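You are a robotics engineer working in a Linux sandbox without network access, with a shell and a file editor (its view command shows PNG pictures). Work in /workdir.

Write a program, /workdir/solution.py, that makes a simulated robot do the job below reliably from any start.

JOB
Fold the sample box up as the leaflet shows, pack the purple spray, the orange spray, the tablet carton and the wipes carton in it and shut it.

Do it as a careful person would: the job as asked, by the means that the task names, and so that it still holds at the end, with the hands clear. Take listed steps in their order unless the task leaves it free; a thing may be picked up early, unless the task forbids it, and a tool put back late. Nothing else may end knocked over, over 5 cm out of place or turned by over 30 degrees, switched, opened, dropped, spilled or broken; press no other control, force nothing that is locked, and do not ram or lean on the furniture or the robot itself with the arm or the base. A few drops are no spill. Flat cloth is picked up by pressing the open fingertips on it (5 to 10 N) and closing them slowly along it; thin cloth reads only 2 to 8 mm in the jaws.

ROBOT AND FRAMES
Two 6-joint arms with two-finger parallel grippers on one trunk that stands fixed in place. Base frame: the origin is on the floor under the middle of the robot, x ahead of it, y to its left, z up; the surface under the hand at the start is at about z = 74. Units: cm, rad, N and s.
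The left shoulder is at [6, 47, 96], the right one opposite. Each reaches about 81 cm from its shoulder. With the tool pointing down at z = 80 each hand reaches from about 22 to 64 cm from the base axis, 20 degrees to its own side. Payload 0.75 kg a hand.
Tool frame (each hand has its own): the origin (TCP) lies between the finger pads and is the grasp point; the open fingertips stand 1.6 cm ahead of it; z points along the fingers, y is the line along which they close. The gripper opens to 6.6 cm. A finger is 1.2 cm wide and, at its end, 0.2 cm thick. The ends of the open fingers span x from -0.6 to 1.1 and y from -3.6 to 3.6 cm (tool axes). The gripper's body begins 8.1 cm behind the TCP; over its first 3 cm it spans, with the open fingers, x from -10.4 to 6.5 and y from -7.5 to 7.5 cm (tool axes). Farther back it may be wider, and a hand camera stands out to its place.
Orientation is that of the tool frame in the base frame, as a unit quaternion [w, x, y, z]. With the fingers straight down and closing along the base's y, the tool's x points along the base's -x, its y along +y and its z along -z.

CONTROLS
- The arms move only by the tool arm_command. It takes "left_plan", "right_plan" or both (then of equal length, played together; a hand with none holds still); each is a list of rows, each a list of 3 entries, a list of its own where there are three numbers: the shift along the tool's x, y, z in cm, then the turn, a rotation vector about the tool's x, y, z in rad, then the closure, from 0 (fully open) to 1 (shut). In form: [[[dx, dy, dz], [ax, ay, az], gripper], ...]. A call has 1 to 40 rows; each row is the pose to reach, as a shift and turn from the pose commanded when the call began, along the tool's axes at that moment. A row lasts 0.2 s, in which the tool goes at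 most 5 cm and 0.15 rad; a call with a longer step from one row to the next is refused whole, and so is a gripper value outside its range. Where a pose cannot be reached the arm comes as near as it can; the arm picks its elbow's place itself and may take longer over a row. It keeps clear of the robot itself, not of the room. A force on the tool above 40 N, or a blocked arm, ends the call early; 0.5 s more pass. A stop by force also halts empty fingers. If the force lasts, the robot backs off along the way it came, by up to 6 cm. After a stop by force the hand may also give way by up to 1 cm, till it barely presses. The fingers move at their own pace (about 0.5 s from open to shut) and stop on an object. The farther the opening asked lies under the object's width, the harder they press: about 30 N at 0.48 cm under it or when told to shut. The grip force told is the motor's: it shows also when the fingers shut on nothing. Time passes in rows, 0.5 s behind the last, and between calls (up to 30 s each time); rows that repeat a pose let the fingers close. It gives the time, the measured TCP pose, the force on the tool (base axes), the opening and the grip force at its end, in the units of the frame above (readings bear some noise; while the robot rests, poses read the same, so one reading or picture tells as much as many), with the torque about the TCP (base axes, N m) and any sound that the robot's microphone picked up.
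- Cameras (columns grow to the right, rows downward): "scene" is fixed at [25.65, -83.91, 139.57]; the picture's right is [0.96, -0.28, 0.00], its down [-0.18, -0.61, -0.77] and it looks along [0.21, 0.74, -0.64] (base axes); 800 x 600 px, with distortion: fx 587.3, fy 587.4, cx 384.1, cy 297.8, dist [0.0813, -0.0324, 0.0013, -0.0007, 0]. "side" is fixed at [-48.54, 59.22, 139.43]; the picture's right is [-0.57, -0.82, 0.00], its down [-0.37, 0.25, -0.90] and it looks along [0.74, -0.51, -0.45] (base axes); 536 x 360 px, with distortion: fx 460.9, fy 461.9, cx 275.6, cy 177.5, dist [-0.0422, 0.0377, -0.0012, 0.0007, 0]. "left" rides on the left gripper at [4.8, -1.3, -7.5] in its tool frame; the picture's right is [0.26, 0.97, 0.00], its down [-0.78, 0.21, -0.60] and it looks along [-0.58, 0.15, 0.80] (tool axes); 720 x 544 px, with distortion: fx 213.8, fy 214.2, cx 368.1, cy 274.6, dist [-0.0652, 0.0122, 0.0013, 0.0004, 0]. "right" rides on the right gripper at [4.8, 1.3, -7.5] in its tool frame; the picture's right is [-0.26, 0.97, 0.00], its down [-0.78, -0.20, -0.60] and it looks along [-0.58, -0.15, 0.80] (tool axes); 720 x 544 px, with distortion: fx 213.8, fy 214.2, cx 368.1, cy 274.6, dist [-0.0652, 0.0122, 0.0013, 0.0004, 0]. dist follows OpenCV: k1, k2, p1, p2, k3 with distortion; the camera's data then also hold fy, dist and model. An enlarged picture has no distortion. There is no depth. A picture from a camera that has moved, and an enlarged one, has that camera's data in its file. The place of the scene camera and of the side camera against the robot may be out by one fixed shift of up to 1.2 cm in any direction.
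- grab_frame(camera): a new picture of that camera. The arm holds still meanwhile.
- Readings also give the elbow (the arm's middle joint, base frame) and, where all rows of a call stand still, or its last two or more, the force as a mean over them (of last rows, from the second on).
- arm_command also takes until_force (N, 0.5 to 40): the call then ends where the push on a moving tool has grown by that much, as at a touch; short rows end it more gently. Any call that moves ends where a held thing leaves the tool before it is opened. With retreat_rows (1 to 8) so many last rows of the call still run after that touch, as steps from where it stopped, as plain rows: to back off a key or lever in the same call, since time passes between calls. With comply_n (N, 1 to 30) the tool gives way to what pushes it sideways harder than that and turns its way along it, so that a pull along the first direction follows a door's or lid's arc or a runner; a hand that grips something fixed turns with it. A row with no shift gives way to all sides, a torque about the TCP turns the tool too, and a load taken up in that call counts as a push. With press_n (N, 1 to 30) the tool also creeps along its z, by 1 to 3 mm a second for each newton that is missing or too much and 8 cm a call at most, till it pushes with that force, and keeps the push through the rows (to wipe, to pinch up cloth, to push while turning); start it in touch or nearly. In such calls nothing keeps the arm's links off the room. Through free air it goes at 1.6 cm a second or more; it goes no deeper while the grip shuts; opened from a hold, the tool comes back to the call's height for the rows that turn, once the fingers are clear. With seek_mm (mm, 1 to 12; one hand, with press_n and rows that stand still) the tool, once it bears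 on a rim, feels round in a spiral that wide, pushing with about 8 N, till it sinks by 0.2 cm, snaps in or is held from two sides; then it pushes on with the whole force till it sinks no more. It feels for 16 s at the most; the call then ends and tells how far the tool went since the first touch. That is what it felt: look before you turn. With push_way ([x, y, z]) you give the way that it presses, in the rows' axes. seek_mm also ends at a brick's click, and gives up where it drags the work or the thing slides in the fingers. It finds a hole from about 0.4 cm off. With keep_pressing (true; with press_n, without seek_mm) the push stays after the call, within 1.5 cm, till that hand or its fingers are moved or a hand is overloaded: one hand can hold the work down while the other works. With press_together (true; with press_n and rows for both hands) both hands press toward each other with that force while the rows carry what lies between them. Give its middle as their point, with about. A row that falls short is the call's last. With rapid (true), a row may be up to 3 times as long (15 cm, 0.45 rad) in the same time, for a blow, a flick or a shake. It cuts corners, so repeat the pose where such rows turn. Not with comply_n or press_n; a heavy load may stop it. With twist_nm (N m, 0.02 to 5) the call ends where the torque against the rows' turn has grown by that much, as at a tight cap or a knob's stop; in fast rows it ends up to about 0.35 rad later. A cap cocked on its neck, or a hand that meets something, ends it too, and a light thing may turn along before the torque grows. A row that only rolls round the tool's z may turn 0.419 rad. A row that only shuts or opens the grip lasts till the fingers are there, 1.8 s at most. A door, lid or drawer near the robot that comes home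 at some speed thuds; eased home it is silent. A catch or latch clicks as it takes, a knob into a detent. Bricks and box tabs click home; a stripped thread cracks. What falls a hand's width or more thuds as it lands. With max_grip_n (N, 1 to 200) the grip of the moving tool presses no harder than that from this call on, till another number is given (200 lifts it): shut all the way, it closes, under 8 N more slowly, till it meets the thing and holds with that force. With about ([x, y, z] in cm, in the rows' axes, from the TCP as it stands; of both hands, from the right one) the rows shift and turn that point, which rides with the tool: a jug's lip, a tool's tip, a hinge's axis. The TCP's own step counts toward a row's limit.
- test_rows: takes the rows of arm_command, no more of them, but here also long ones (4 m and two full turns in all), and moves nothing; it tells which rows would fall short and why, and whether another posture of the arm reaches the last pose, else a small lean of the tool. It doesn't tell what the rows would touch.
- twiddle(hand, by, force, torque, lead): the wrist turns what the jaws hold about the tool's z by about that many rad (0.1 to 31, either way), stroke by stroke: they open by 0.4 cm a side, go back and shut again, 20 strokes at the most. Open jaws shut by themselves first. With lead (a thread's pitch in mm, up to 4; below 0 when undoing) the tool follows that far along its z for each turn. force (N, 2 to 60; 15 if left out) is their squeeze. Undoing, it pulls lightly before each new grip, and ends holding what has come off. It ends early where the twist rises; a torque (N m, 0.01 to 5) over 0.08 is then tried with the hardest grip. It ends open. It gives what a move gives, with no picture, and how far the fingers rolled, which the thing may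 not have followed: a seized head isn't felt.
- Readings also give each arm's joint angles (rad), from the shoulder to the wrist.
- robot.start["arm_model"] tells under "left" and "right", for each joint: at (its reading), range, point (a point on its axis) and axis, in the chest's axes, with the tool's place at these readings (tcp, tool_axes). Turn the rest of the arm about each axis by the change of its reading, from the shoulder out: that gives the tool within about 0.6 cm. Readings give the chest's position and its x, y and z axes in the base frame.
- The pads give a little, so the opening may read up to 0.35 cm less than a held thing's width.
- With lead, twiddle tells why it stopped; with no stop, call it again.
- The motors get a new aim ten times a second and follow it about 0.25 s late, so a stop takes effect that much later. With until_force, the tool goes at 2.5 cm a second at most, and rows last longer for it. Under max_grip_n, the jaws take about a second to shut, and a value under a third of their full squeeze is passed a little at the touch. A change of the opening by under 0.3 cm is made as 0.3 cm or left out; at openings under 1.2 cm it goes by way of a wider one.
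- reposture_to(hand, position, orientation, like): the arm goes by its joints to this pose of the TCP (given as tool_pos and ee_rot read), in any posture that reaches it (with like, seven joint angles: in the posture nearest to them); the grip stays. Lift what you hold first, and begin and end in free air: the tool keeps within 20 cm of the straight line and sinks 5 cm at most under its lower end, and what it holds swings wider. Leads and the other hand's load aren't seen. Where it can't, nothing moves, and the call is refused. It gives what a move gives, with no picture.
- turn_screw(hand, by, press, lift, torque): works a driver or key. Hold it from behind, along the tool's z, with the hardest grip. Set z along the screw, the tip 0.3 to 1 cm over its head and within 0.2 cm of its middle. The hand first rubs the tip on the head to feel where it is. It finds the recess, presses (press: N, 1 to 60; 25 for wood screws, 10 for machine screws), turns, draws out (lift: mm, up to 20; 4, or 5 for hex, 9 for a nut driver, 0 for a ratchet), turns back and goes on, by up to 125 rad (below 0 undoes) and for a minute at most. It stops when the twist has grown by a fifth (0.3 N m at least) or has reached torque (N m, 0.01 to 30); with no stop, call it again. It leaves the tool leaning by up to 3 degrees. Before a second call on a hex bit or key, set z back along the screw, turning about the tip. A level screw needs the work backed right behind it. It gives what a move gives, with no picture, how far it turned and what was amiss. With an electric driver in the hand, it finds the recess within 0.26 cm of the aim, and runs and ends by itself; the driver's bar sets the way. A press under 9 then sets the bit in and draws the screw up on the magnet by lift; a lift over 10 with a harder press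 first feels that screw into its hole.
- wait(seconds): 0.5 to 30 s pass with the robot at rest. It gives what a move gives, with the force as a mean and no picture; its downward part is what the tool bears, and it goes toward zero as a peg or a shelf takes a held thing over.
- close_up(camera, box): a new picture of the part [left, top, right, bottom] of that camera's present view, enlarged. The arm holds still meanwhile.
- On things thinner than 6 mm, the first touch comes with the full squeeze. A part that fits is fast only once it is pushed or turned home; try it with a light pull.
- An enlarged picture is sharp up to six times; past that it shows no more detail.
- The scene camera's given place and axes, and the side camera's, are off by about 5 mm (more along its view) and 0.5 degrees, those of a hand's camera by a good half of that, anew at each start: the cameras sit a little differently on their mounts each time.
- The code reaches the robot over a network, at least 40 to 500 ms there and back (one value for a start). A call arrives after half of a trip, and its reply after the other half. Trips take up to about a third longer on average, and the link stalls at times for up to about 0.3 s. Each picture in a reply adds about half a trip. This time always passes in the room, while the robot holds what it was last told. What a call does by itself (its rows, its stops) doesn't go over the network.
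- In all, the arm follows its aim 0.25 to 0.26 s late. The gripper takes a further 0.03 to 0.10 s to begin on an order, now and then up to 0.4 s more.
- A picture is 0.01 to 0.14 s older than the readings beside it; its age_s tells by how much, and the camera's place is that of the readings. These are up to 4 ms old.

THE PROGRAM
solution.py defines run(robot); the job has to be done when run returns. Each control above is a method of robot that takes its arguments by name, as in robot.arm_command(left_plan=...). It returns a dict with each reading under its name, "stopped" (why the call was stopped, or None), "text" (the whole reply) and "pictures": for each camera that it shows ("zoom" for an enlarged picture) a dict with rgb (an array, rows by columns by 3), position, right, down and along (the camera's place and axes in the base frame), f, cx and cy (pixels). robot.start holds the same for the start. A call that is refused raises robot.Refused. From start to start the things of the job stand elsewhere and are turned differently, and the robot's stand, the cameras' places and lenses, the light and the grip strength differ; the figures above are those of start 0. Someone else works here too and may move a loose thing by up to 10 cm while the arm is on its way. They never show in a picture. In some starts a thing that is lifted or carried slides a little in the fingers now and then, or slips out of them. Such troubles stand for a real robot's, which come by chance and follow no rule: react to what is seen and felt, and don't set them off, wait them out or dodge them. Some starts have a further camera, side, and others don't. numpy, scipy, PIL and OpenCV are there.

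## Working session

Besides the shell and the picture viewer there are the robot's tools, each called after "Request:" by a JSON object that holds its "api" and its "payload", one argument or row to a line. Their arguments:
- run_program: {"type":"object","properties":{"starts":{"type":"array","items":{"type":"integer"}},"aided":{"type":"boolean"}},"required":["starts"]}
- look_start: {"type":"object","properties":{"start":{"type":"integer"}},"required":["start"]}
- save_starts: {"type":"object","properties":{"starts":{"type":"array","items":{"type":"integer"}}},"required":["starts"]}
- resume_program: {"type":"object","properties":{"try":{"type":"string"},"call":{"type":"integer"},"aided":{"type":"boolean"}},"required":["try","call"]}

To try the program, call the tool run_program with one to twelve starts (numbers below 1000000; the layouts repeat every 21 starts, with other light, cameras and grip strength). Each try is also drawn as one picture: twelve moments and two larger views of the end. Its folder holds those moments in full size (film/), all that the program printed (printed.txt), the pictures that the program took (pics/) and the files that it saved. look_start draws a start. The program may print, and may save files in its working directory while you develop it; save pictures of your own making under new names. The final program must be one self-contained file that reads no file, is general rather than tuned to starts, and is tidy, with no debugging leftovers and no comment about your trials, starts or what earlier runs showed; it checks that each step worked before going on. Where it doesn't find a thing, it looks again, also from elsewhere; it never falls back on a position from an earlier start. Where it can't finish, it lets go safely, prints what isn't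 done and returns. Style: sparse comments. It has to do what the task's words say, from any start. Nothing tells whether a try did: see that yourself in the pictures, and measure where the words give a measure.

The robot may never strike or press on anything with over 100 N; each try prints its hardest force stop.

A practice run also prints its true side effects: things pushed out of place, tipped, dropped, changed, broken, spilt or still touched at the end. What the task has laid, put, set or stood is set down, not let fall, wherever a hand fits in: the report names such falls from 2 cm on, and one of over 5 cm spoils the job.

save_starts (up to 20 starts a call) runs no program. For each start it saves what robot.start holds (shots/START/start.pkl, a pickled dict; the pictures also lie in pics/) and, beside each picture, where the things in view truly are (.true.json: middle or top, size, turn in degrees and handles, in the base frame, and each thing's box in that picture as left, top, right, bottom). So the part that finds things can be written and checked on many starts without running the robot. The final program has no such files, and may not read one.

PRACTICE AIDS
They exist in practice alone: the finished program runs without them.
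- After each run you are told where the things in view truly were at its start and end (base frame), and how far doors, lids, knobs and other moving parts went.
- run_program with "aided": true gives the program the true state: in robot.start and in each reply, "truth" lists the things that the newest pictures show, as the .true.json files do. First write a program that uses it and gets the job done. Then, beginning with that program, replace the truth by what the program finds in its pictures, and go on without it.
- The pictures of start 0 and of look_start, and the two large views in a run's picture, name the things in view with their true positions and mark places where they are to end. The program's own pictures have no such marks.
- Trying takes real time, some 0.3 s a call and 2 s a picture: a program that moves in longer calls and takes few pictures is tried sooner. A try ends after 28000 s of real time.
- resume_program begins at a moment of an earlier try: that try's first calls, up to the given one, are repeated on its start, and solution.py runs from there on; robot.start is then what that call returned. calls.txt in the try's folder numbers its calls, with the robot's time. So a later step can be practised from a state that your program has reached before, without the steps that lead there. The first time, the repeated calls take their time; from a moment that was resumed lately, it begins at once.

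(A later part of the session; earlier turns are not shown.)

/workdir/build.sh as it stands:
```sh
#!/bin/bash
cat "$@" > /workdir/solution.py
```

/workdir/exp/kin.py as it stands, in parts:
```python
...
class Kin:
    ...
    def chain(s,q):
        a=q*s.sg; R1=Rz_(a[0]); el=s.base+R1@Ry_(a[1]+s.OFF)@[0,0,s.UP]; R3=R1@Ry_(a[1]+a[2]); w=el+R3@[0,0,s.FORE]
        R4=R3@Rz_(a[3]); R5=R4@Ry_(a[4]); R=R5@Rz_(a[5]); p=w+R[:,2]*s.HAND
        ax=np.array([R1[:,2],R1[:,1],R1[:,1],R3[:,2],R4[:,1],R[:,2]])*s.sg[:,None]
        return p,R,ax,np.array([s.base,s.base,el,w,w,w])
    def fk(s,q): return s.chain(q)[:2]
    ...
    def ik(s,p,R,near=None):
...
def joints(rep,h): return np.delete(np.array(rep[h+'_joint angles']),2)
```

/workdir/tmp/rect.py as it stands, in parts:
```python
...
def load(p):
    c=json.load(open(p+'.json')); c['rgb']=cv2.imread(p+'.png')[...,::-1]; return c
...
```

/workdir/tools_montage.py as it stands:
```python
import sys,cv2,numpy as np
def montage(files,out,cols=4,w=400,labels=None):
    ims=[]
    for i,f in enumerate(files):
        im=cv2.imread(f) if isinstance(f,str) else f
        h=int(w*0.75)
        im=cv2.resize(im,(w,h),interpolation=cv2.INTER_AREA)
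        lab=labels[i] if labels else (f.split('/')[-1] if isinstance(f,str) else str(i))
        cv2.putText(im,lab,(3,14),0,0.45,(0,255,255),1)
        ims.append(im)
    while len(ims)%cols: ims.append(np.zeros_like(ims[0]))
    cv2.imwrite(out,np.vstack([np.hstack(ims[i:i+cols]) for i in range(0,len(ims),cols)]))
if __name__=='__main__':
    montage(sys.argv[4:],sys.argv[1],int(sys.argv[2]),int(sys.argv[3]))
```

Request:
{"api": "run_program", "payload": {
  "starts": [1,2,4]
}}

```text
start 1: the program ran to its end; ended at 128 s after 68 calls; force stops 0; side effects: none; picture: runs/004_start1/film.png
truly, at the start (base frame, cm): sample box middle [42.3, -7.9, 74.1], turned 175.0 degrees; purple spray middle [39.8, 23.9, 76.1], turned -171.0 degrees; sample box inside top [42.2, -8.1, 74.3], turned 175.0 degrees; orange spray middle [33.5, 22.9, 76.1], turned -171.0 degrees; tablet carton middle [49.4, 17.5, 75.1], turned -111.0 degrees; wipes carton middle [59.1, 27.5, 75.0], turned -99.0 degrees; sample box right side middle [30.2, -6.8, 74.1], turned to 0.0 degrees (shut 90.0, open 0.0); sample box right front ear middle [31.2, 3.9, 74.1], turned to -0.0 degrees (shut 90.0, open 0.0); sample box right back ear middle [29.3, -17.3, 74.1], turned to 0.0 degrees (shut 90.0, open 0.0); sample box front wall middle [43.2, 2.6, 74.1], turned to -0.0 degrees (shut 90.0, open 0.0); sample box wall top middle [43.5, 5.3, 74.1], turned to -0.0 degrees (shut 90.0, open 0.0); sample box inner wall middle [43.7, 8.0, 74.1], turned to 0.0 degrees (shut 90.0, open 0.0); sample box back wall middle [41.3, -18.5, 74.1], turned to -0.0 degrees (shut 90.0, open 0.0); bottle rest middle [36.7, 23.4, 74.6], turned -171.0 degrees; sample box right lid wing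 middle [29.4, -27.8, 74.1], turned to 0.0 degrees (shut 90.0, open 0.0); sample box left side middle [54.3, -9.0, 74.1], turned to 0.0 degrees (shut 90.0, open 0.0)
truly, at the end (base frame, cm): sample box middle [42.3, -7.9, 74.1], turned 175.0 degrees; purple spray middle [39.8, 23.9, 76.1], turned -171.0 degrees; sample box inside top [42.2, -8.1, 74.3], turned 175.0 degrees; orange spray middle [33.5, 22.9, 76.1], turned -171.0 degrees; tablet carton middle [49.4, 17.5, 75.1], turned -111.0 degrees; wipes carton middle [59.1, 27.5, 75.0], turned -99.0 degrees; sample box back wall middle [41.3, -18.5, 74.1], turned to -0.0 degrees (shut 90.0, open 0.0); sample box left back ear middle [53.3, -19.5, 74.1], turned to 0.0 degrees (shut 90.0, open 0.0); sample box left side middle [54.3, -9.0, 74.1], turned to 0.0 degrees (shut 90.0, open 0.0); bottle rest middle [36.7, 23.4, 74.6], turned -171.0 degrees; sample box inner wall middle [43.7, 8.0, 74.1], turned to 0.0 degrees (shut 90.0, open 0.0); sample box lid middle [40.4, -28.5, 74.1], turned to 0.0 degrees (shut 90.0, open 0.0); sample box wall top middle [43.5, 5.3, 74.1], turned to -0.0 degrees (shut 90.0, open 0.0); sample box left lid wing middle [51.4, -29.8, 74.1], turned to 0.0 degrees (shut 90.0, open 0.0); sample box right back ear middle [29.3, -17.3, 74.1], turned to 0.0 degrees (shut 90.0, open 0.0); sample box right side middle [30.2, -6.8, 74.1], turned to 0.0 degrees (shut 90.0, open 0.0)
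truly, parts that move: sample box right side turns from 90 (shut) to 0 (open) degrees: 0 at the start, 0 to 0 on the way, 0 at the end; sample box right front ear turns from 90 (shut) to 0 (open) degrees: -0 at the start, -0 to -0 on the way, -0 at the end; sample box right back ear turns from 90 (shut) to 0 (open) degrees: 0 at the start, 0 to 0 on the way, 0 at the end; sample box front wall turns from 90 (shut) to 0 (open) degrees: -0 at the start, -0 to -0 on the way, -0 at the end; sample box wall top turns from 90 (shut) to 0 (open) degrees: -0 at the start, -0 to -0 on the way, -0 at the end; sample box inner wall turns from 90 (shut) to 0 (open) degrees: 0 at the start, 0 to 0 on the way, 0 at the end; sample box back wall turns from 90 (shut) to 0 (open) degrees: -0 at the start, -0 to -0 on the way, -0 at the end; sample box right lid wing turns from 90 (shut) to 0 (open) degrees: 0 at the start, 0 to 0 on the way, 0 at the end
 left t 1.4 p [35.12 32.03 99.2 ] dp [ 0.12  0.03 -0.8 ] dR [0.8  1.6  0.11] F [13.5, -5.7, 3.4] open 6.6 0.0 stop None
 right t 3.5 p [ 35.04 -31.89  99.07] dp [ 0.04  0.11 -0.93] dR [-0.8   1.6  -0.23] F [13.1, 7.7, 3.8] open 6.6 0.1 stop None
[array([ 0.,  1.,  4.,  0., -3.,  0.]), array([ 1.,  0., -5.,  4., -2., -2.])]
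[array([ 0., -2., -3.,  0.,  0., -2.]), array([ 1., -2.,  2., -1., -2.,  0.])]
[array([ 0.,  0., -4.,  2.,  2.,  2.]), array([ 1., -2.,  4.,  2., -2.,  0.])]
[array([-2.,  0., -4., -2., -2.,  0.]), array([ 4., -2.,  4., -3.,  0.,  3.])]
[array([ 0., -3.,  4., -2.,  2., -2.]), array([ 2., -2.,  4.,  0., -2.,  0.])]
[array([ 0.,  0., -4.,  1., -1.,  0.]), array([-2.,  2.,  1.,  2.,  4.,  0.])]

start 2: the program ran to its end; ended at 110 s after 68 calls; force stops 0; side effects: none; picture: runs/004_start2/film.png
truly, at the start (base frame, cm): sample box middle [44.7, -5.1, 74.1], turned -178.0 degrees; purple spray middle [37.3, 22.3, 76.1], turned -3.0 degrees; sample box inside top [44.7, -5.3, 74.3], turned -178.0 degrees; orange spray middle [43.7, 21.9, 76.1], turned -3.0 degrees; tablet carton middle [63.2, 12.3, 75.1], turned 94.0 degrees; wipes carton middle [63.1, 21.2, 75.0], turned 13.0 degrees; sample box right side middle [32.7, -5.5, 74.1], turned to 0.0 degrees (shut 90.0, open 0.0); sample box right back ear middle [33.0, -16.0, 74.1], turned to 0.0 degrees (shut 90.0, open 0.0); sample box back wall middle [45.0, -15.7, 74.1], turned to -0.0 degrees (shut 90.0, open 0.0); sample box right front ear middle [32.4, 5.3, 74.1], turned to -0.0 degrees (shut 90.0, open 0.0); sample box front wall middle [44.5, 5.4, 74.1], turned to -0.0 degrees (shut 90.0, open 0.0); sample box right lid wing middle [34.3, -26.4, 74.1], turned to 0.0 degrees (shut 90.0, open 0.0); sample box wall top middle [44.4, 8.2, 74.1], turned to -0.0 degrees (shut 90.0, open 0.0); sample box lid middle [45.3, -25.8, 74.1], turned to 0.0 degrees (shut 90.0, open 0.0); sample box inner wall middle [44.3, 10.9, 74.1], turned to 0.0 degrees (shut 90.0, open 0.0); sample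 box left side middle [56.8, -4.8, 74.1], turned to 0.0 degrees (shut 90.0, open 0.0)
truly, at the end (base frame, cm): sample box middle [44.7, -5.1, 74.1], turned -178.0 degrees; purple spray middle [37.3, 22.3, 76.1], turned -3.0 degrees; sample box inside top [44.7, -5.3, 74.3], turned -178.0 degrees; orange spray middle [43.7, 21.9, 76.1], turned -3.0 degrees; tablet carton middle [63.2, 12.3, 75.1], turned 94.0 degrees; wipes carton middle [63.1, 21.2, 75.0], turned 13.0 degrees; sample box back wall middle [45.0, -15.7, 74.1], turned to -0.0 degrees (shut 90.0, open 0.0); bottle rest middle [40.5, 22.0, 74.6], turned -3.0 degrees; sample box lid middle [45.3, -25.8, 74.1], turned to 0.0 degrees (shut 90.0, open 0.0); sample box left back ear middle [57.1, -15.3, 74.1], turned to 0.0 degrees (shut 90.0, open 0.0); sample box right back ear middle [33.0, -16.0, 74.1], turned to 0.0 degrees (shut 90.0, open 0.0); sample box inner wall middle [44.3, 10.9, 74.1], turned to 0.0 degrees (shut 90.0, open 0.0); sample box left lid wing middle [56.3, -25.8, 74.1], turned to 0.0 degrees (shut 90.0, open 0.0); sample box wall top middle [44.4, 8.2, 74.1], turned to -0.0 degrees (shut 90.0, open 0.0); sample box left side middle [56.8, -4.8, 74.1], turned to 0.0 degrees (shut 90.0, open 0.0); sample box right lid wing middle [34.3, -26.4, 74.1], turned to 0.0 degrees (shut 90.0, open 0.0)
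truly, parts that move: sample box right side turns from 90 (shut) to 0 (open) degrees: 0 at the start, 0 to 0 on the way, 0 at the end; sample box right back ear turns from 90 (shut) to 0 (open) degrees: 0 at the start, 0 to 0 on the way, 0 at the end; sample box back wall turns from 90 (shut) to 0 (open) degrees: -0 at the start, -0 to -0 on the way, -0 at the end; sample box right front ear turns from 90 (shut) to 0 (open) degrees: -0 at the start, -0 to -0 on the way, -0 at the end; sample box front wall turns from 90 (shut) to 0 (open) degrees: -0 at the start, -0 to -0 on the way, -0 at the end; sample box right lid wing turns from 90 (shut) to 0 (open) degrees: 0 at the start, 0 to 0 on the way, 0 at the end; sample box wall top turns from 90 (shut) to 0 (open) degrees: -0 at the start, -0 to -0 on the way, -0 at the end; sample box lid turns from 90 (shut) to 0 (open) degrees: 0 at the start, 0 to 0 on the way, 0 at the end
 left t 1.2 p [35.1  31.85 99.03] dp [ 0.1  -0.15 -0.97] dR [ 0.92  1.6  -0.11] F [14.4, -8.2, 2.9] open 6.6 0.2 stop None
 right t 2.7 p [ 35.1  -31.8   99.04] dp [ 0.1   0.2  -0.96] dR [-1.03  1.83 -0.23] F [14.4, 7.5, 3.7] open 6.6 0.0 stop None
[array([-2.,  1.,  4.,  0., -2.,  0.]), array([ 2.,  0., -1.,  2.,  0.,  0.])]
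[array([ 0., -2., -3.,  0.,  0.,  0.]), array([ 2., -2.,  1., -2., -2.,  3.])]
[array([-2.,  0., -4.,  2.,  2.,  0.]), array([ 1., -2.,  2.,  0., -2.,  0.])]
[array([-2.,  0., -4.,  0.,  0.,  0.]), array([2., 0., 0., 0., 2., 2.])]
[array([ 4., -3.,  5., -5.,  2., -3.]), array([ 3., -2.,  5.,  0., -1.,  5.])]
[array([ 0.,  0., -2.,  2.,  0.,  1.]), array([0., 1., 1., 2., 0., 0.])]

start 4: the program ran to its end; ended at 125 s after 68 calls; force stops 0; side effects: none; picture: runs/004_start4/film.png
truly, at the start (base frame, cm): sample box middle [45.1, -3.2, 74.1], turned 171.0 degrees; purple spray middle [39.0, 26.3, 76.1], turned -76.0 degrees; sample box inside top [45.0, -3.4, 74.3], turned 171.0 degrees; orange spray middle [40.5, 20.1, 76.1], turned -76.0 degrees; tablet carton middle [53.6, 25.3, 75.1], turned 130.0 degrees; wipes carton middle [66.6, 21.7, 75.0], turned -146.0 degrees; sample box right side middle [33.1, -1.4, 74.1], turned to 0.0 degrees (shut 90.0, open 0.0); sample box right back ear middle [31.6, -11.8, 74.1], turned to 0.0 degrees (shut 90.0, open 0.0); sample box back wall middle [43.5, -13.6, 74.1], turned to -0.0 degrees (shut 90.0, open 0.0); sample box right front ear middle [34.7, 9.2, 74.1], turned to -0.0 degrees (shut 90.0, open 0.0); bottle rest middle [39.7, 23.2, 74.6], turned -76.0 degrees; sample box front wall middle [46.6, 7.3, 74.1], turned to -0.0 degrees (shut 90.0, open 0.0); sample box wall top middle [47.0, 10.0, 74.1], turned to -0.0 degrees (shut 90.0, open 0.0); sample box right lid wing middle [31.0, -22.2, 74.1], turned to 0.0 degrees (shut 90.0, open 0.0); sample box inner wall middle [47.4, 12.6, 74.1], turned to 0.0 degrees (shut 90.0, open 0.0); sample box lid middle [42.0, -23.6, 74.1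], turned to 0.0 degrees (shut 90.0, open 0.0)
truly, at the end (base frame, cm): sample box middle [45.1, -3.2, 74.1], turned 171.0 degrees; purple spray middle [39.0, 26.3, 76.1], turned -76.0 degrees; sample box inside top [45.0, -3.4, 74.3], turned 171.0 degrees; orange spray middle [40.5, 20.1, 76.1], turned -76.0 degrees; tablet carton middle [53.6, 25.3, 75.1], turned 130.0 degrees; wipes carton middle [66.6, 21.7, 75.0], turned -146.0 degrees; sample box back wall middle [43.5, -13.6, 74.1], turned to -0.0 degrees (shut 90.0, open 0.0); bottle rest middle [39.7, 23.2, 74.6], turned -76.0 degrees; sample box lid middle [42.0, -23.6, 74.1], turned to 0.0 degrees (shut 90.0, open 0.0); sample box left back ear middle [55.4, -15.4, 74.1], turned to 0.0 degrees (shut 90.0, open 0.0); sample box inner wall middle [47.4, 12.6, 74.1], turned to 0.0 degrees (shut 90.0, open 0.0); sample box wall top middle [47.0, 10.0, 74.1], turned to -0.0 degrees (shut 90.0, open 0.0); sample box left lid wing middle [52.8, -25.5, 74.1], turned to 0.0 degrees (shut 90.0, open 0.0); sample box right back ear middle [31.6, -11.8, 74.1], turned to 0.0 degrees (shut 90.0, open 0.0); sample box front wall middle [46.6, 7.3, 74.1], turned to -0.0 degrees (shut 90.0, open 0.0); sample box left side middle [57.0, -5.0, 74.1], turned to 0.0 degrees (shut 90.0, open 0.0)
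truly, parts that move: sample box right side turns from 90 (shut) to 0 (open) degrees: 0 at the start, 0 to 0 on the way, 0 at the end; sample box right back ear turns from 90 (shut) to 0 (open) degrees: 0 at the start, 0 to 0 on the way, 0 at the end; sample box back wall turns from 90 (shut) to 0 (open) degrees: -0 at the start, -0 to -0 on the way, -0 at the end; sample box right front ear turns from 90 (shut) to 0 (open) degrees: -0 at the start, -0 to -0 on the way, -0 at the end; sample box front wall turns from 90 (shut) to 0 (open) degrees: -0 at the start, -0 to -0 on the way, -0 at the end; sample box wall top turns from 90 (shut) to 0 (open) degrees: -0 at the start, -0 to -0 on the way, -0 at the end; sample box right lid wing turns from 90 (shut) to 0 (open) degrees: 0 at the start, 0 to 0 on the way, 0 at the end; sample box inner wall turns from 90 (shut) to 0 (open) degrees: 0 at the start, 0 to 0 on the way, 0 at the end
 left t 1.1 p [35.34 31.97 99.1 ] dp [ 0.34 -0.03 -0.9 ] dR [ 0.46  1.26 -0.11] F [14.0, -7.1, 1.5] open 6.6 0.2 stop None
 right t 3.2 p [ 35.06 -31.78  99.05] dp [ 0.06  0.22 -0.95] dR [-0.8   1.83  0.11] F [14.6, 8.1, 3.9] open 6.6 0.1 stop None
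[array([ 0.,  3.,  4.,  0., -2.,  0.]), array([ 1., -2., -3.,  2., -2., -2.])]
[array([ 0., -2., -4.,  0.,  0.,  0.]), array([ 2.,  0.,  0., -2., -2.,  1.])]
[array([-4.,  2., -2.,  4.,  1.,  0.]), array([ 0., -2.,  4.,  1., -2.,  0.])]
[array([ 0., -1., -2., -2., -1.,  0.]), array([ 2., -2.,  2.,  0.,  1.,  0.])]
[array([ 0., -2.,  3., -4.,  2.,  0.]), array([ 2., -2.,  4.,  0., -2.,  0.])]
[array([-2., -1., -3.,  0., -2.,  0.]), array([0., 4., 2., 0., 2., 0.])]
```

```bash
cd /workdir; ls runs
```

```text
002_start0
003_start0
004_start1
004_start2
004_start4
```

```bash
cd /workdir; cat > tmp/fit2.py <<'E'
exec(open('exp/base.py').read()); exec(open('exp/kin.py').read())
from scipy.optimize import least_squares
np.set_printoptions(precision=1)
def grav(q):
    a1=q[1]+Kin.OFF; f=q[1]+q[2]
    k=Kin('right'); p,R,ax,pt=k.chain(q)
    hand=np.array([np.cross(R[:,2],[0,0,-1])@ax[j] for j in range(6)])
    return np.sin(a1),np.sin(f),hand
import cv2
img=np.full((1200,1500,3),255,np.uint8)
for si,s in enumerate([1,2,4]):
  L=pickle.load(open(f'runs/004_start{s}/id.pkl','rb'))
  for hi,h in enumerate(['left','right']):
    qc=np.array([l[h][0] for l in L]); q=np.array([l[h][1] for l in L]); e=(q-qc)*1000; d=np.diff(qc,axis=0)*1000
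    G=[grav(x) for x in qc]
    res=[]
    for j in range(6):
        if j==1: A=np.array([[1,g[0],g[1]] for g in G])
        elif j==2: A=np.array([[1,g[1],g[2][2]] for g in G])
        else: A=np.array([[1,g[2][j],0] for g in G])
        def f(x):
            sag=A@x[1:]
            return np.clip(e[:-1,j]-d[:,j],sag[1:]-x[0],sag[1:]+x[0])-e[1:,j]
        r=least_squares(f,[5,e[:,j].mean(),0,0]); res.append(f'{r.x} {r.fun.std():.1f}')
        for dd,ee in zip(d[:,j],e[1:,j]): cv2.circle(img,(int(250+500*(j%3)+np.clip(dd,-240,240)),int(300+600*(j//3)-ee*8)),2,[(255,0,0),(0,160,0),(0,0,255)][si] if hi else (120,120,120),-1)
    print(s,h,*res,sep=' | ')
for j in range(6):
    for v in range(-30,31,10): cv2.line(img,(500*(j%3)+10,300+600*(j//3)-v*8),(500*(j%3)+490,300+600*(j//3)-v*8),(200,200,200) if v else (0,0,0))
    cv2.line(img,(500*(j%3)+250,600*(j//3)+20),(500*(j%3)+250,600*(j//3)+580),(0,0,0))
cv2.imwrite('tmp/m.png',img)
E
python3 tmp/fit2.py
```

```text
1 | left | [ 2.3 -0.1  0.   0. ] 1.3 | [ 18.7 -25.1  24.8  36.9] 2.9 | [  7.4 -10.5  13.9  -1.5] 4.3 | [3.3 0.2 7.8 0. ] 1.9 | [5.3 1.2 6.  0. ] 3.3 | [ 4.3 -1.3  0.   0. ] 3.0
1 | right | [ 2.2 -1.1  0.   0. ] 2.2 | [15.1  7.9 21.8  7.6] 2.7 | [  9.3 -17.4  24.5  -2.8] 2.4 | [3.5 1.1 9.2 0. ] 4.1 | [ 5.6 -0.1  2.7  0. ] 2.6 | [ 4.5 -3.   0.   0. ] 5.1
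2 | left | [ 2.6 -0.4  0.   0. ] 1.9 | [21.6  8.6 14.9  9.1] 3.7 | [  7.8  19.9 -15.6   1. ] 5.9 | [3.6 0.5 8.5 0. ] 1.8 | [3.8 0.1 5.9 0. ] 4.1 | [ 3.7 -1.9  0.   0. ] 3.4
2 | right | [ 2.8 -0.5  0.   0. ] 2.3 | [ 16.8 -16.   21.2  35.7] 2.8 | [  7.7 -24.9  32.5  -2.6] 2.8 | [3.1 0.9 8.3 0. ] 3.0 | [ 5.2 -0.4  4.3  0. ] 3.4 | [ 2.8 -1.7  0.   0. ] 4.1
4 | left | [ 2.3 -0.1  0.   0. ] 1.3 | [19.5  2.6 27.3  5.8] 2.4 | [  8.5 -15.7  19.7  -2.6] 4.3 | [ 3.3 -0.3  8.5  0. ] 1.9 | [3.9 0.9 5.6 0. ] 3.1 | [ 4.3 -1.3  0.   0. ] 2.5
4 | right | [ 3.1 -0.3  0.   0. ] 2.3 | [16.8 -5.1 18.3 22. ] 2.3 | [  8.7 -14.2  20.8   1.6] 2.6 | [3.2 1.4 6.2 0. ] 3.8 | [ 5.1 -0.1  4.5  0. ] 3.1 | [ 4.  -2.2  0.   0. ] 4.8
```

View /workdir/tmp/m.png

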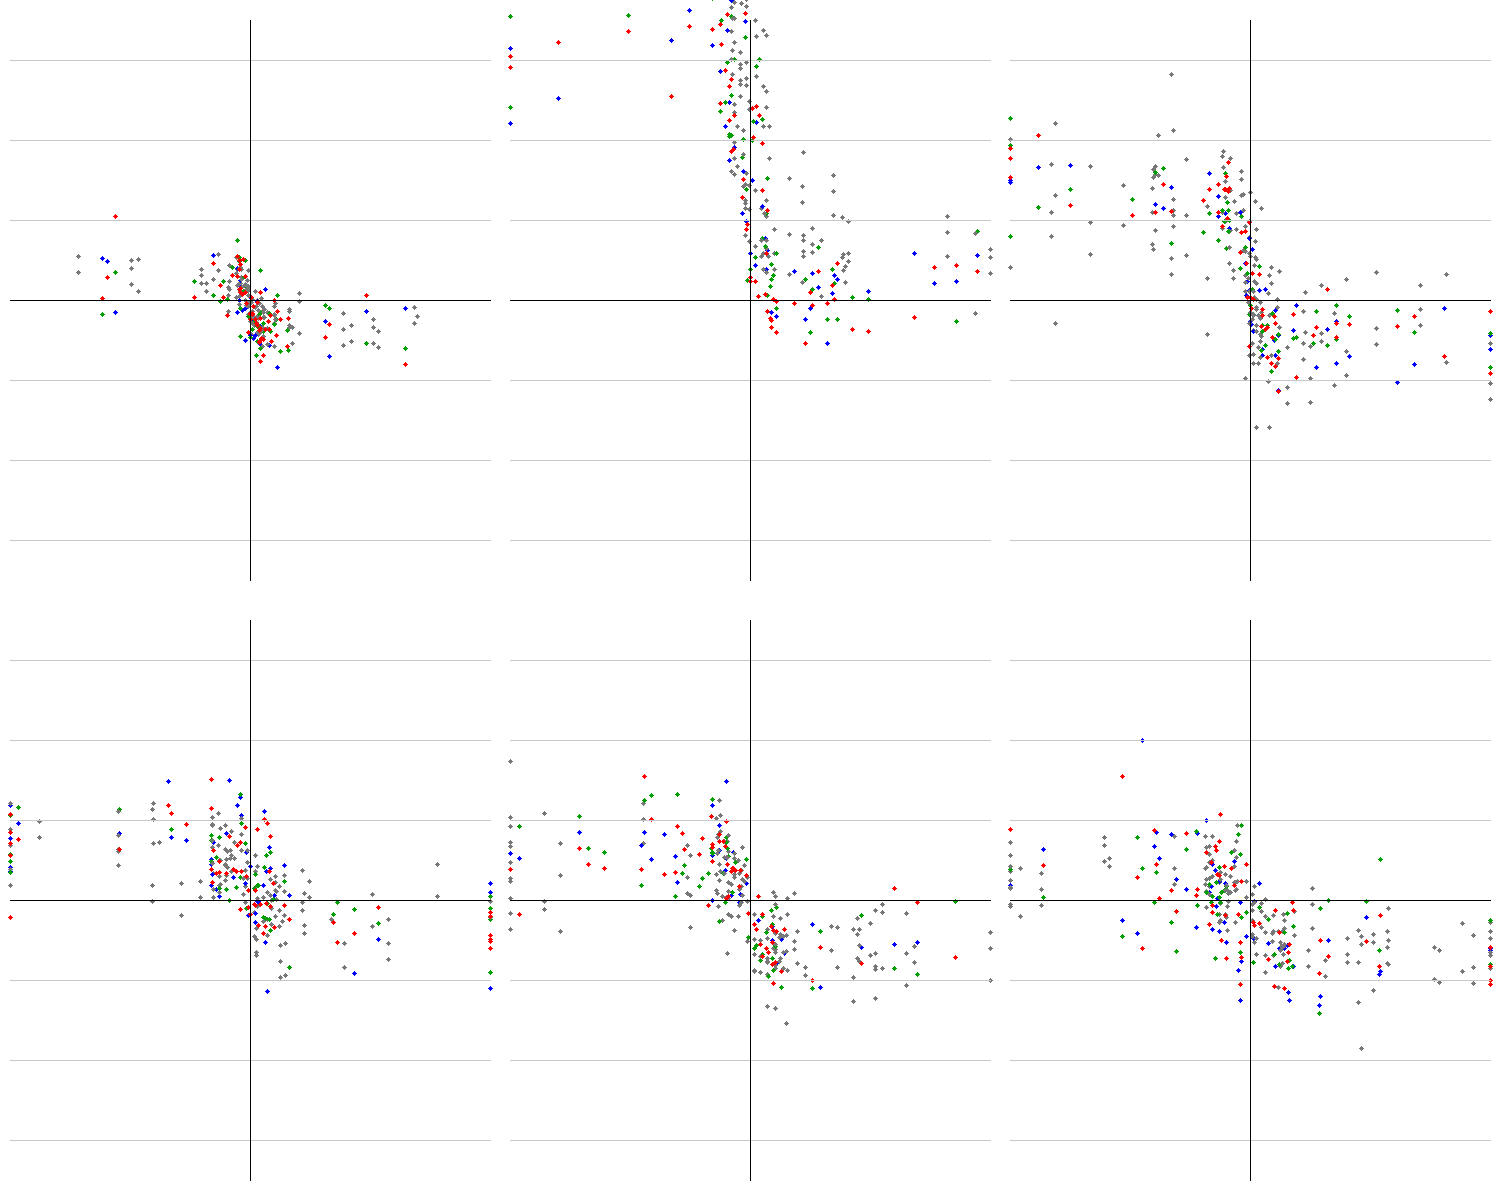

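```bash
cd /workdir
cat > exp/base.py <<'E'
import numpy as np, pickle
from scipy.spatial.transform import Rotation as Rot
np.set_printoptions(precision=2, suppress=True, linewidth=200)
def unit(v):
    v=np.asarray(v,float); return v/np.linalg.norm(v)
def quatR(q): return Rot.from_quat([q[1],q[2],q[3],q[0]]).as_matrix()
def quat(R):
    x,y,z,w=Rot.from_matrix(R).as_quat(); return [w,x,y,z]
def rv(v): return Rot.from_rotvec(v).as_matrix()
def logR(R): return Rot.from_matrix(R).as_rotvec()
def Rz(d): return rv([0,0,np.radians(d)])
def Rx(d): return rv([np.radians(d),0,0])
def Ry(d): return rv([0,np.radians(d),0])
DOWN=np.diag([-1.,1,-1])
def frame(z,y):
    z=unit(z); y=np.asarray(y,float); y=unit(y-z*(y@z)); return np.column_stack([np.cross(y,z),y,z])
def truth(rep): return {t['name']:t for t in rep.get('truth',[])}
E
cat > exp/bot.py <<'E'
class Arm:
    def __init__(s,hand,rep):
        s.h=hand; s.k=Kin(hand); s.q=joints(rep,hand); s.grip=0.; s.state=np.zeros(6); s.bias=np.zeros(6)
        s.cmd=None; s.want=s.k.fk(s.q); s.qw=s.q.copy()
    def model(s,q):
        p,R,ax,pt=s.k.chain(q); hand=ax@np.cross(R[:,2],[0,0,-1])
        up,fore=np.sin(q[1]+Kin.OFF),np.sin(q[1]+q[2])
        sag=np.array([0,21*up+12.5*fore,5.5*fore,8*hand[3],5*hand[4],0])/1000
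        return sag,np.array([2.5,18,8.3,3.3,4.8,3.8])/1000
    def aims(s,poses):
        out=[]
        for p,R,g in poses:
            q=s.k.ik(p,R,s.qw)
            if q is None or (q<s.k.lo).any() or (q>s.k.hi).any(): raise RuntimeError(f'{s.h} cannot reach {p} {q}')
            mv=np.abs(q-s.qw)>0.001
            s.state[mv]=np.sign(q-s.qw)[mv]; s.qw[mv]=q[mv]
            sag,play=s.model(q)
            out.append((*s.k.fk(s.qw-sag-s.bias+play*s.state),g))
        return out
class Bot:
    def __init__(s,robot):
        s.r=robot; s.last=robot.start; s.log=[]; s.arm={h:Arm(h,s.last) for h in('left','right')}; s.T=truth(s.last)
    def pose(s,h): return np.array(s.last[h+'_tool_pos']),quatR(s.last[h+'_ee_rot'])
    def took(s,rep):
        s.last=rep; s.T.update(truth(rep))
        for h,a in s.arm.items(): a.q=joints(rep,h)
        s.log.append(({h:(a.cmd,a.want,a.qw.copy(),a.state.copy()) for h,a in s.arm.items()},{k:v for k,v in rep.items() if k!='pictures'}))
    def jump(s,h,p,R):
        a=s.arm[h]; q=a.k.ik(np.array(p,float),R)
        rep=s.r.reposture_to(hand=h,position=list(map(float,p)),orientation=quat(R),like=np.insert(q,2,0).tolist())
        a.cmd=(np.array(p,float),R); s.took(rep); a.qw=a.q.copy(); a.want=a.k.fk(a.q)
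        sag,play=a.model(q); a.state=np.clip((q+sag-a.q)/play,-1,1)
    def show(s,h,tag=''):
        p,R=s.pose(h); c=s.arm[h].want
        print(tag,h[0],'err',p-c[0],'F',s.last[h+'_force'],'open',s.last[h+'_opening'],s.angles())
    def angles(s,names=None):
        return ' '.join(f"{''.join(w[0] for w in n.split()[2:])}={t['now']:.0f}" for n,t in sorted(truth(s.last).items()) if 'now' in t and abs(t['now'])>.5)
    def rows(s,h,way,step,turn):
        a=s.arm[h]; p,R=a.want; g=a.grip; out=[]
        for w in way:
            p1=p if w[0] is None else np.array(w[0],float); R1=R if w[1] is None else w[1]; g1=g if len(w)<3 or w[2] is None else w[2]
            v=logR(R.T@R1); n=max(1,int(np.ceil(max(np.linalg.norm(p1-p)/step,np.linalg.norm(v)/turn))))
            for i in range(1,n+1): out.append((p+(p1-p)*i/n,R@rv(v*i/n),g1))
            p,R,g=p1,R1,g1
        a.want=(p,R); a.grip=g
        return a.aims(out)
    def go(s,step=2.0,turn=0.09,left=None,right=None,**kw):
        P={h:s.rows(h,w,step,turn) for h,w in(('left',left),('right',right)) if w}
        n=max(map(len,P.values()))
        for h in P: P[h]+=[P[h][-1]]*(n-len(P[h]))
        for i in range(0,n,40):
            a={}
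            for h in P:
                p0,R0=s.arm[h].cmd
                a[h+'_plan']=[[(R0.T@(p-p0)).tolist(),logR(R0.T@R).tolist(),float(g)] for p,R,g in P[h][i:i+40]]
                s.arm[h].cmd=P[h][i:i+40][-1][:2]
            s.took(s.r.arm_command(**a,**kw))
            extra=[l for l in s.last['text'].split('\n') if not l.startswith(('left','right','chest','time'))]
            if extra: print('  >>',extra)
            if s.last['stopped']: print('STOP',s.last['stopped']); break
        return s.last
    def zoom(s,p,cam='scene',half=80):
        c=s.r.start['pictures'][cam]; v=np.array(p)-c['position']; u=c['cx']+c['f']*(v@c['right'])/(v@c['along']); w=c['cy']+c['f']*(v@c['down'])/(v@c['along'])
        r=s.r.close_up(camera=cam,box=[int(u-half),int(w-half*.75),int(u+half),int(w+half*.75)]); s.T.update(truth(r)); s.last['truth']=r.get('truth',[]); return r
    def pic(s,cam):
        r=s.r.grab_frame(camera=cam); s.T.update(truth(r)); s.last['truth']=r.get('truth',[]); return r
def tcp(tip,R,y=0.0,x=0.0): return np.asarray(tip)-R@[x,y,1.6]
E
cat > exp/e3.py <<'E'
def run(robot):
    b=Bot(robot); T=b.T['sample box']; C=np.array(T['centre']); C[2]=74; B=Rz(T['yaw']-180)
    W=lambda *v: C+B@np.array(v)
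    RL=B@Rx(-35)@Rz(-90)@DOWN
    RR=B@Rx(25)@Rz(90)@DOWN
    print(RL[:,2],RR[:,2],RR[:,1])
    b.jump('left',tcp(W(0,12,15),RL),RL); b.jump('right',tcp(W(-12,-8,15),RR),RR)
    yo=3.3*np.sign(RR[:,1]@B@[-1,0,0])
    b.go(left=[(tcp(W(2,5,3),RL),RL,1)],right=[(tcp(W(-16,-4,3),RR,yo),RR,0)]); b.show('left'); b.show('right')
    b.go(step=.5,left=[(tcp(W(2,5,-.7),RL),RL,1)]); b.show('left')
    R2=B@Ry(-12)@B.T@RR
    for z in (1,.6,.3,0):
        b.go(step=.5,right=[(tcp(W(-16,-4,z),R2,yo),R2,0)]); b.show('right',z)
    b.zoom(W(-12,-4,2)); b.pic('right')
    b.go(step=.3,right=[(tcp(W(-13.9,-4,0),R2,yo),R2,0)]); b.show('right','in')
    b.zoom(W(-12,-4,2))
    for a in (10,20,30,45,60,75,90,105,120):
        r=4.2; t=np.radians(a)
        b.go(step=.3,right=[(tcp(W(-9.65-r*np.cos(t),-4,r*np.sin(t)),R2,yo),R2,0)]); b.zoom(W(-12,-4,2)); b.show('right',a)
    b.go(right=[(tcp(W(-14,-4,5),R2,yo),R2,0),(tcp(W(-14,-4,10),R2,yo),R2,0)]); b.zoom(W(-12,-4,2)); b.show('right','rel')
    b.took(robot.wait(seconds=10)); b.zoom(W(-12,-4,2)); b.show('right','wait')
    pickle.dump(b.log,open('log.pkl','wb'))
E
./build.sh exp/base.py exp/kin.py exp/bot.py exp/e3.py
```

```text
(no output)
```

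Request:
{"api": "run_program", "payload": {
  "starts": [16],
  "aided": true
}}

```text
start 16: the program ran to its end; ended at 44 s after 34 calls; force stops 0; side effects: sample box is still touched; picture: runs/005_start16/film.png
truly, at the start (base frame, cm): sample box middle [41.3, -4.1, 74.2], turned 176.0 degrees; purple spray middle [40.2, 25.5, 76.1], turned -78.0 degrees; sample box inside top [41.3, -4.3, 74.3], turned 176.0 degrees; orange spray middle [41.5, 19.3, 76.1], turned -78.0 degrees; tablet carton middle [54.9, 23.1, 75.1], turned -90.0 degrees; wipes carton middle [62.2, 25.2, 75.0], turned 104.0 degrees; bottle rest middle [40.8, 22.4, 74.6], turned -79.0 degrees; sample box right side middle [29.2, -3.4, 74.2], turned to -0.0 degrees (shut 90.0, open 0.0); sample box inner wall middle [42.3, 11.8, 74.1], turned to 0.0 degrees (shut 90.0, open 0.0); sample box wall top middle [42.1, 9.2, 74.1], turned to 0.0 degrees (shut 90.0, open 0.0); sample box right front ear middle [29.9, 7.3, 74.1], turned to -0.0 degrees (shut 90.0, open 0.0); sample box front wall middle [41.9, 6.4, 74.1], turned to -0.0 degrees (shut 90.0, open 0.0); sample box right back ear middle [28.6, -13.9, 74.2], turned to 0.0 degrees (shut 90.0, open 0.0); sample box back wall middle [40.6, -14.7, 74.1], turned to -0.0 degrees (shut 90.0, open 0.0); sample box left side middle [53.3, -4.9, 74.2], turned to -0.0 degrees (shut 90.0, open 0.0); sample box left front ear middle [54.0, 5.8, 74.2], turned to 0.0 degrees (shut 90.0, open 0.0)
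truly, at the end (base frame, cm): sample box middle [42.1, -5.2, 74.1], turned 177.0 degrees; purple spray middle [40.2, 25.5, 76.1], turned -78.0 degrees; sample box inside top [42.0, -5.3, 74.3], turned 177.0 degrees; orange spray middle [41.5, 19.3, 76.1], turned -78.0 degrees; tablet carton middle [54.9, 23.1, 75.1], turned -90.0 degrees; wipes carton middle [62.2, 25.2, 75.0], turned 104.0 degrees; sample box front wall middle [42.7, 5.4, 74.2], turned to 0.0 degrees (shut 90.0, open 0.0); sample box wall top middle [42.9, 8.1, 74.2], turned to -0.0 degrees (shut 90.0, open 0.0); sample box inner wall middle [43.0, 10.8, 74.2], turned to -0.0 degrees (shut 90.0, open 0.0); sample box left front ear middle [54.7, 4.9, 74.2], turned to 0.0 degrees (shut 90.0, open 0.0); sample box left side middle [54.1, -5.9, 74.2], turned to 0.0 degrees (shut 90.0, open 0.0); sample box right side middle [30.0, -4.4, 74.2], turned to 0.8 degrees (shut 90.0, open 0.0); sample box right back ear middle [29.4, -14.9, 74.2], turned to 0.0 degrees (shut 90.0, open 0.0); sample box right front ear middle [30.7, 6.3, 74.2], turned to 0.0 degrees (shut 90.0, open 0.0); sample box back wall middle [41.4, -15.7, 74.1], turned to 0.0 degrees (shut 90.0, open 0.0); sample box left back ear middle [53.4, -16.4, 74.2], turned to 0.0 degrees (shut 90.0, open 0.0)
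truly, parts that move: sample box right side turns from 90 (shut) to 0 (open) degrees: -0 at the start, -0 to 5.9 on the way, 0.8 at the end; sample box inner wall turns from 90 (shut) to 0 (open) degrees: 0 at the start, 0 to 0 on the way, -0 at the end; sample box wall top turns from 90 (shut) to 0 (open) degrees: 0 at the start, 0 to 0 on the way, -0 at the end; sample box right front ear turns from 90 (shut) to 0 (open) degrees: -0 at the start, -0 to -0 on the way, 0 at the end; sample box front wall turns from 90 (shut) to 0 (open) degrees: -0 at the start, -0 to -0 on the way, 0 at the end; sample box right back ear turns from 90 (shut) to 0 (open) degrees: 0 at the start, 0 to 0 on the way, 0 at the end; sample box back wall turns from 90 (shut) to 0 (open) degrees: -0 at the start, -0 to -0 on the way, 0 at the end; sample box left side turns from 90 (shut) to 0 (open) degrees: -0 at the start, -0 to -0 on the way, 0 at the end
[-0.04 -0.57 -0.82] [ 0.03  0.42 -0.91] [-1.    0.07  0.  ]
 l err [-0.07 -0.01  0.37] F [-12.1, 13.0, 5.8] open 0.0 
 r err [ 0.09 -0.09  0.05] F [-5.8, -9.9, 5.9] open 6.6 
 l err [ 0.66 -0.82  2.71] F [-14.5, 14.8, 22.2] open 0.0 
1 r err [-0.11 -0.13 -0.11] F [2.2, 2.4, 5.4] open 6.6 
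0.6 r err [-0.1  -0.1  -0.13] F [3.9, 2.0, 5.8] open 6.6 
0.3 r err [-0.21  0.08 -0.09] F [-6.1, -8.4, 6.1] open 6.6 
0 r err [-0.17  0.1  -0.01] F [-5.4, -8.2, 6.8] open 6.6 
in r err [-0.17  0.06 -0.1 ] F [-9.4, -8.0, 6.2] open 6.6 
10 r err [-0.21  0.04 -0.34] F [0.7, 4.9, -12.5] open 6.6 rs=6
20 r err [0.   0.03 0.08] F [-1.7, 0.3, -9.1] open 6.6 rs=1
30 r err [-0.02  0.03 -0.05] F [-2.0, -0.8, -9.3] open 6.6 rs=1
45 r err [-0.    0.01  0.02] F [-3.1, -0.5, -8.2] open 6.6 rs=1
60 r err [-0.03  0.05 -0.07] F [-1.8, -0.1, -10.1] open 6.6 rs=1
75 r err [-0.08  0.09 -0.05] F [-8.4, -7.6, 3.6] open 6.6 rs=1
90 r err [-0.06 -0.01  0.01] F [-8.5, -9.2, 3.9] open 6.6 rs=1
105 r err [-0.09  0.06 -0.  ] F [-8.5, -9.0, 4.5] open 6.6 rs=1
120 r err [-0.07  0.02 -0.06] F [-10.0, -8.1, 4.1] open 6.6 rs=1
rel r err [-0.06  0.04  0.09] F [-0.4, -1.8, -8.5] open 6.6 rs=1
wait r err [0.01 0.22 0.52] F [2.3, 3.1, -6.3] open 6.6 rs=1
```

```bash
cd /workdir; d=runs/005_start16; ls $d/pics | grep png | tr '\n' ' '; python3 tools_montage.py tmp/m.png 3 560 $d/film/03* $(ls $d/pics/*_zoom.png | head -4) $(ls $d/pics/*_right.png | tail -1)
```

```text
000_left.png 000_right.png 000_scene.png 000_side.png 011_zoom.png 012_right.png 014_zoom.png 016_zoom.png 019_zoom.png 021_zoom.png 023_zoom.png 026_zoom.png 028_zoom.png 030_zoom.png 033_zoom.png 035_zoom.png 037_zoom.png 040_zoom.png 
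```

View /workdir/tmp/m.png

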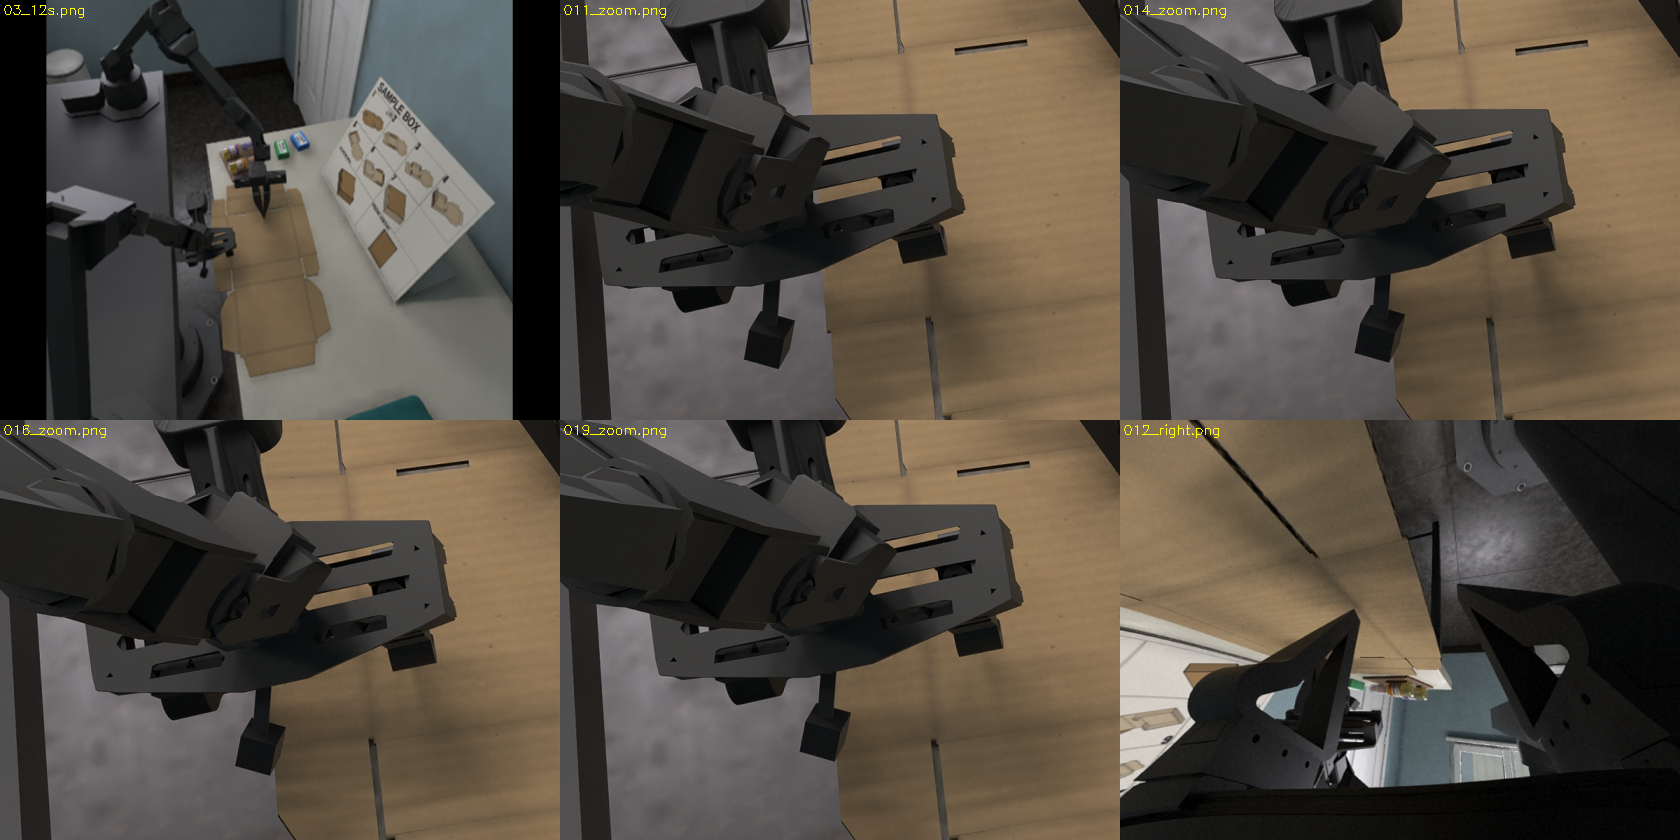

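```bash
cd /workdir; cat > exp/e4.py <<'E'
def run(robot):
    b=Bot(robot); T=b.T['sample box']; C=np.array(T['centre']); C[2]=74; B=Rz(T['yaw']-180)
    W=lambda *v: C+B@np.array(v); rng=np.random.default_rng(1); out=[]
    def snap(h):
        r=robot.grab_frame(camera=h); out.append((h,r['pictures'][h],b.arm[h].q.copy(),b.pose(h),b.arm[h].state.copy(),b.arm[h].grip))
    park={'left':[28,34,102],'right':[28,-34,102]}
    for h in park: b.jump(h,park[h],DOWN)
    r=robot.grab_frame(camera='scene'); out.append(('scene',r['pictures']['scene']))
    for h in ('left','right'):
        a=b.arm[h]; sd=a.k.side
        for i in range(22):
            while True:
                tip=W(rng.uniform(-14,6),rng.uniform(-6,16) if sd>0 else rng.uniform(-28,6),rng.uniform(7,14))
                az=np.arctan2(tip[1]-47*sd,tip[0]-6)+rng.uniform(-1,1)*(1.2 if i%2 else 3); t=rng.uniform(0,.75)
                R=rv(np.array([np.sin(az),-np.cos(az),0])*t)@Rz(rng.uniform(-100,100)-sd*30)@DOWN
                p=tcp(tip,R); q=a.k.ik(p,R)
                if q is not None and (q>a.k.lo+.1).all() and (q<a.k.hi-.1).all() and q[2]>.5 and abs(q[3])<1.4 and q[4]>.3 and (p+R@[-10.4,0,-9])[2]>83: break
            try:
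                if i==0: raise RuntimeError
                save=pickle.dumps(a.__dict__); b.go(**{h:[(p,R,float(i%4==3))]})
            except RuntimeError:
                if i: a.__dict__=pickle.loads(save)
                b.jump(h,p,R)
            snap(h)
        b.jump(h,park[h],DOWN)
    pickle.dump((out,b.T,robot.start['pictures']),open('cal.pkl','wb'))
E
./build.sh exp/base.py exp/kin.py exp/bot.py exp/e4.py
```

```text
(no output)
```

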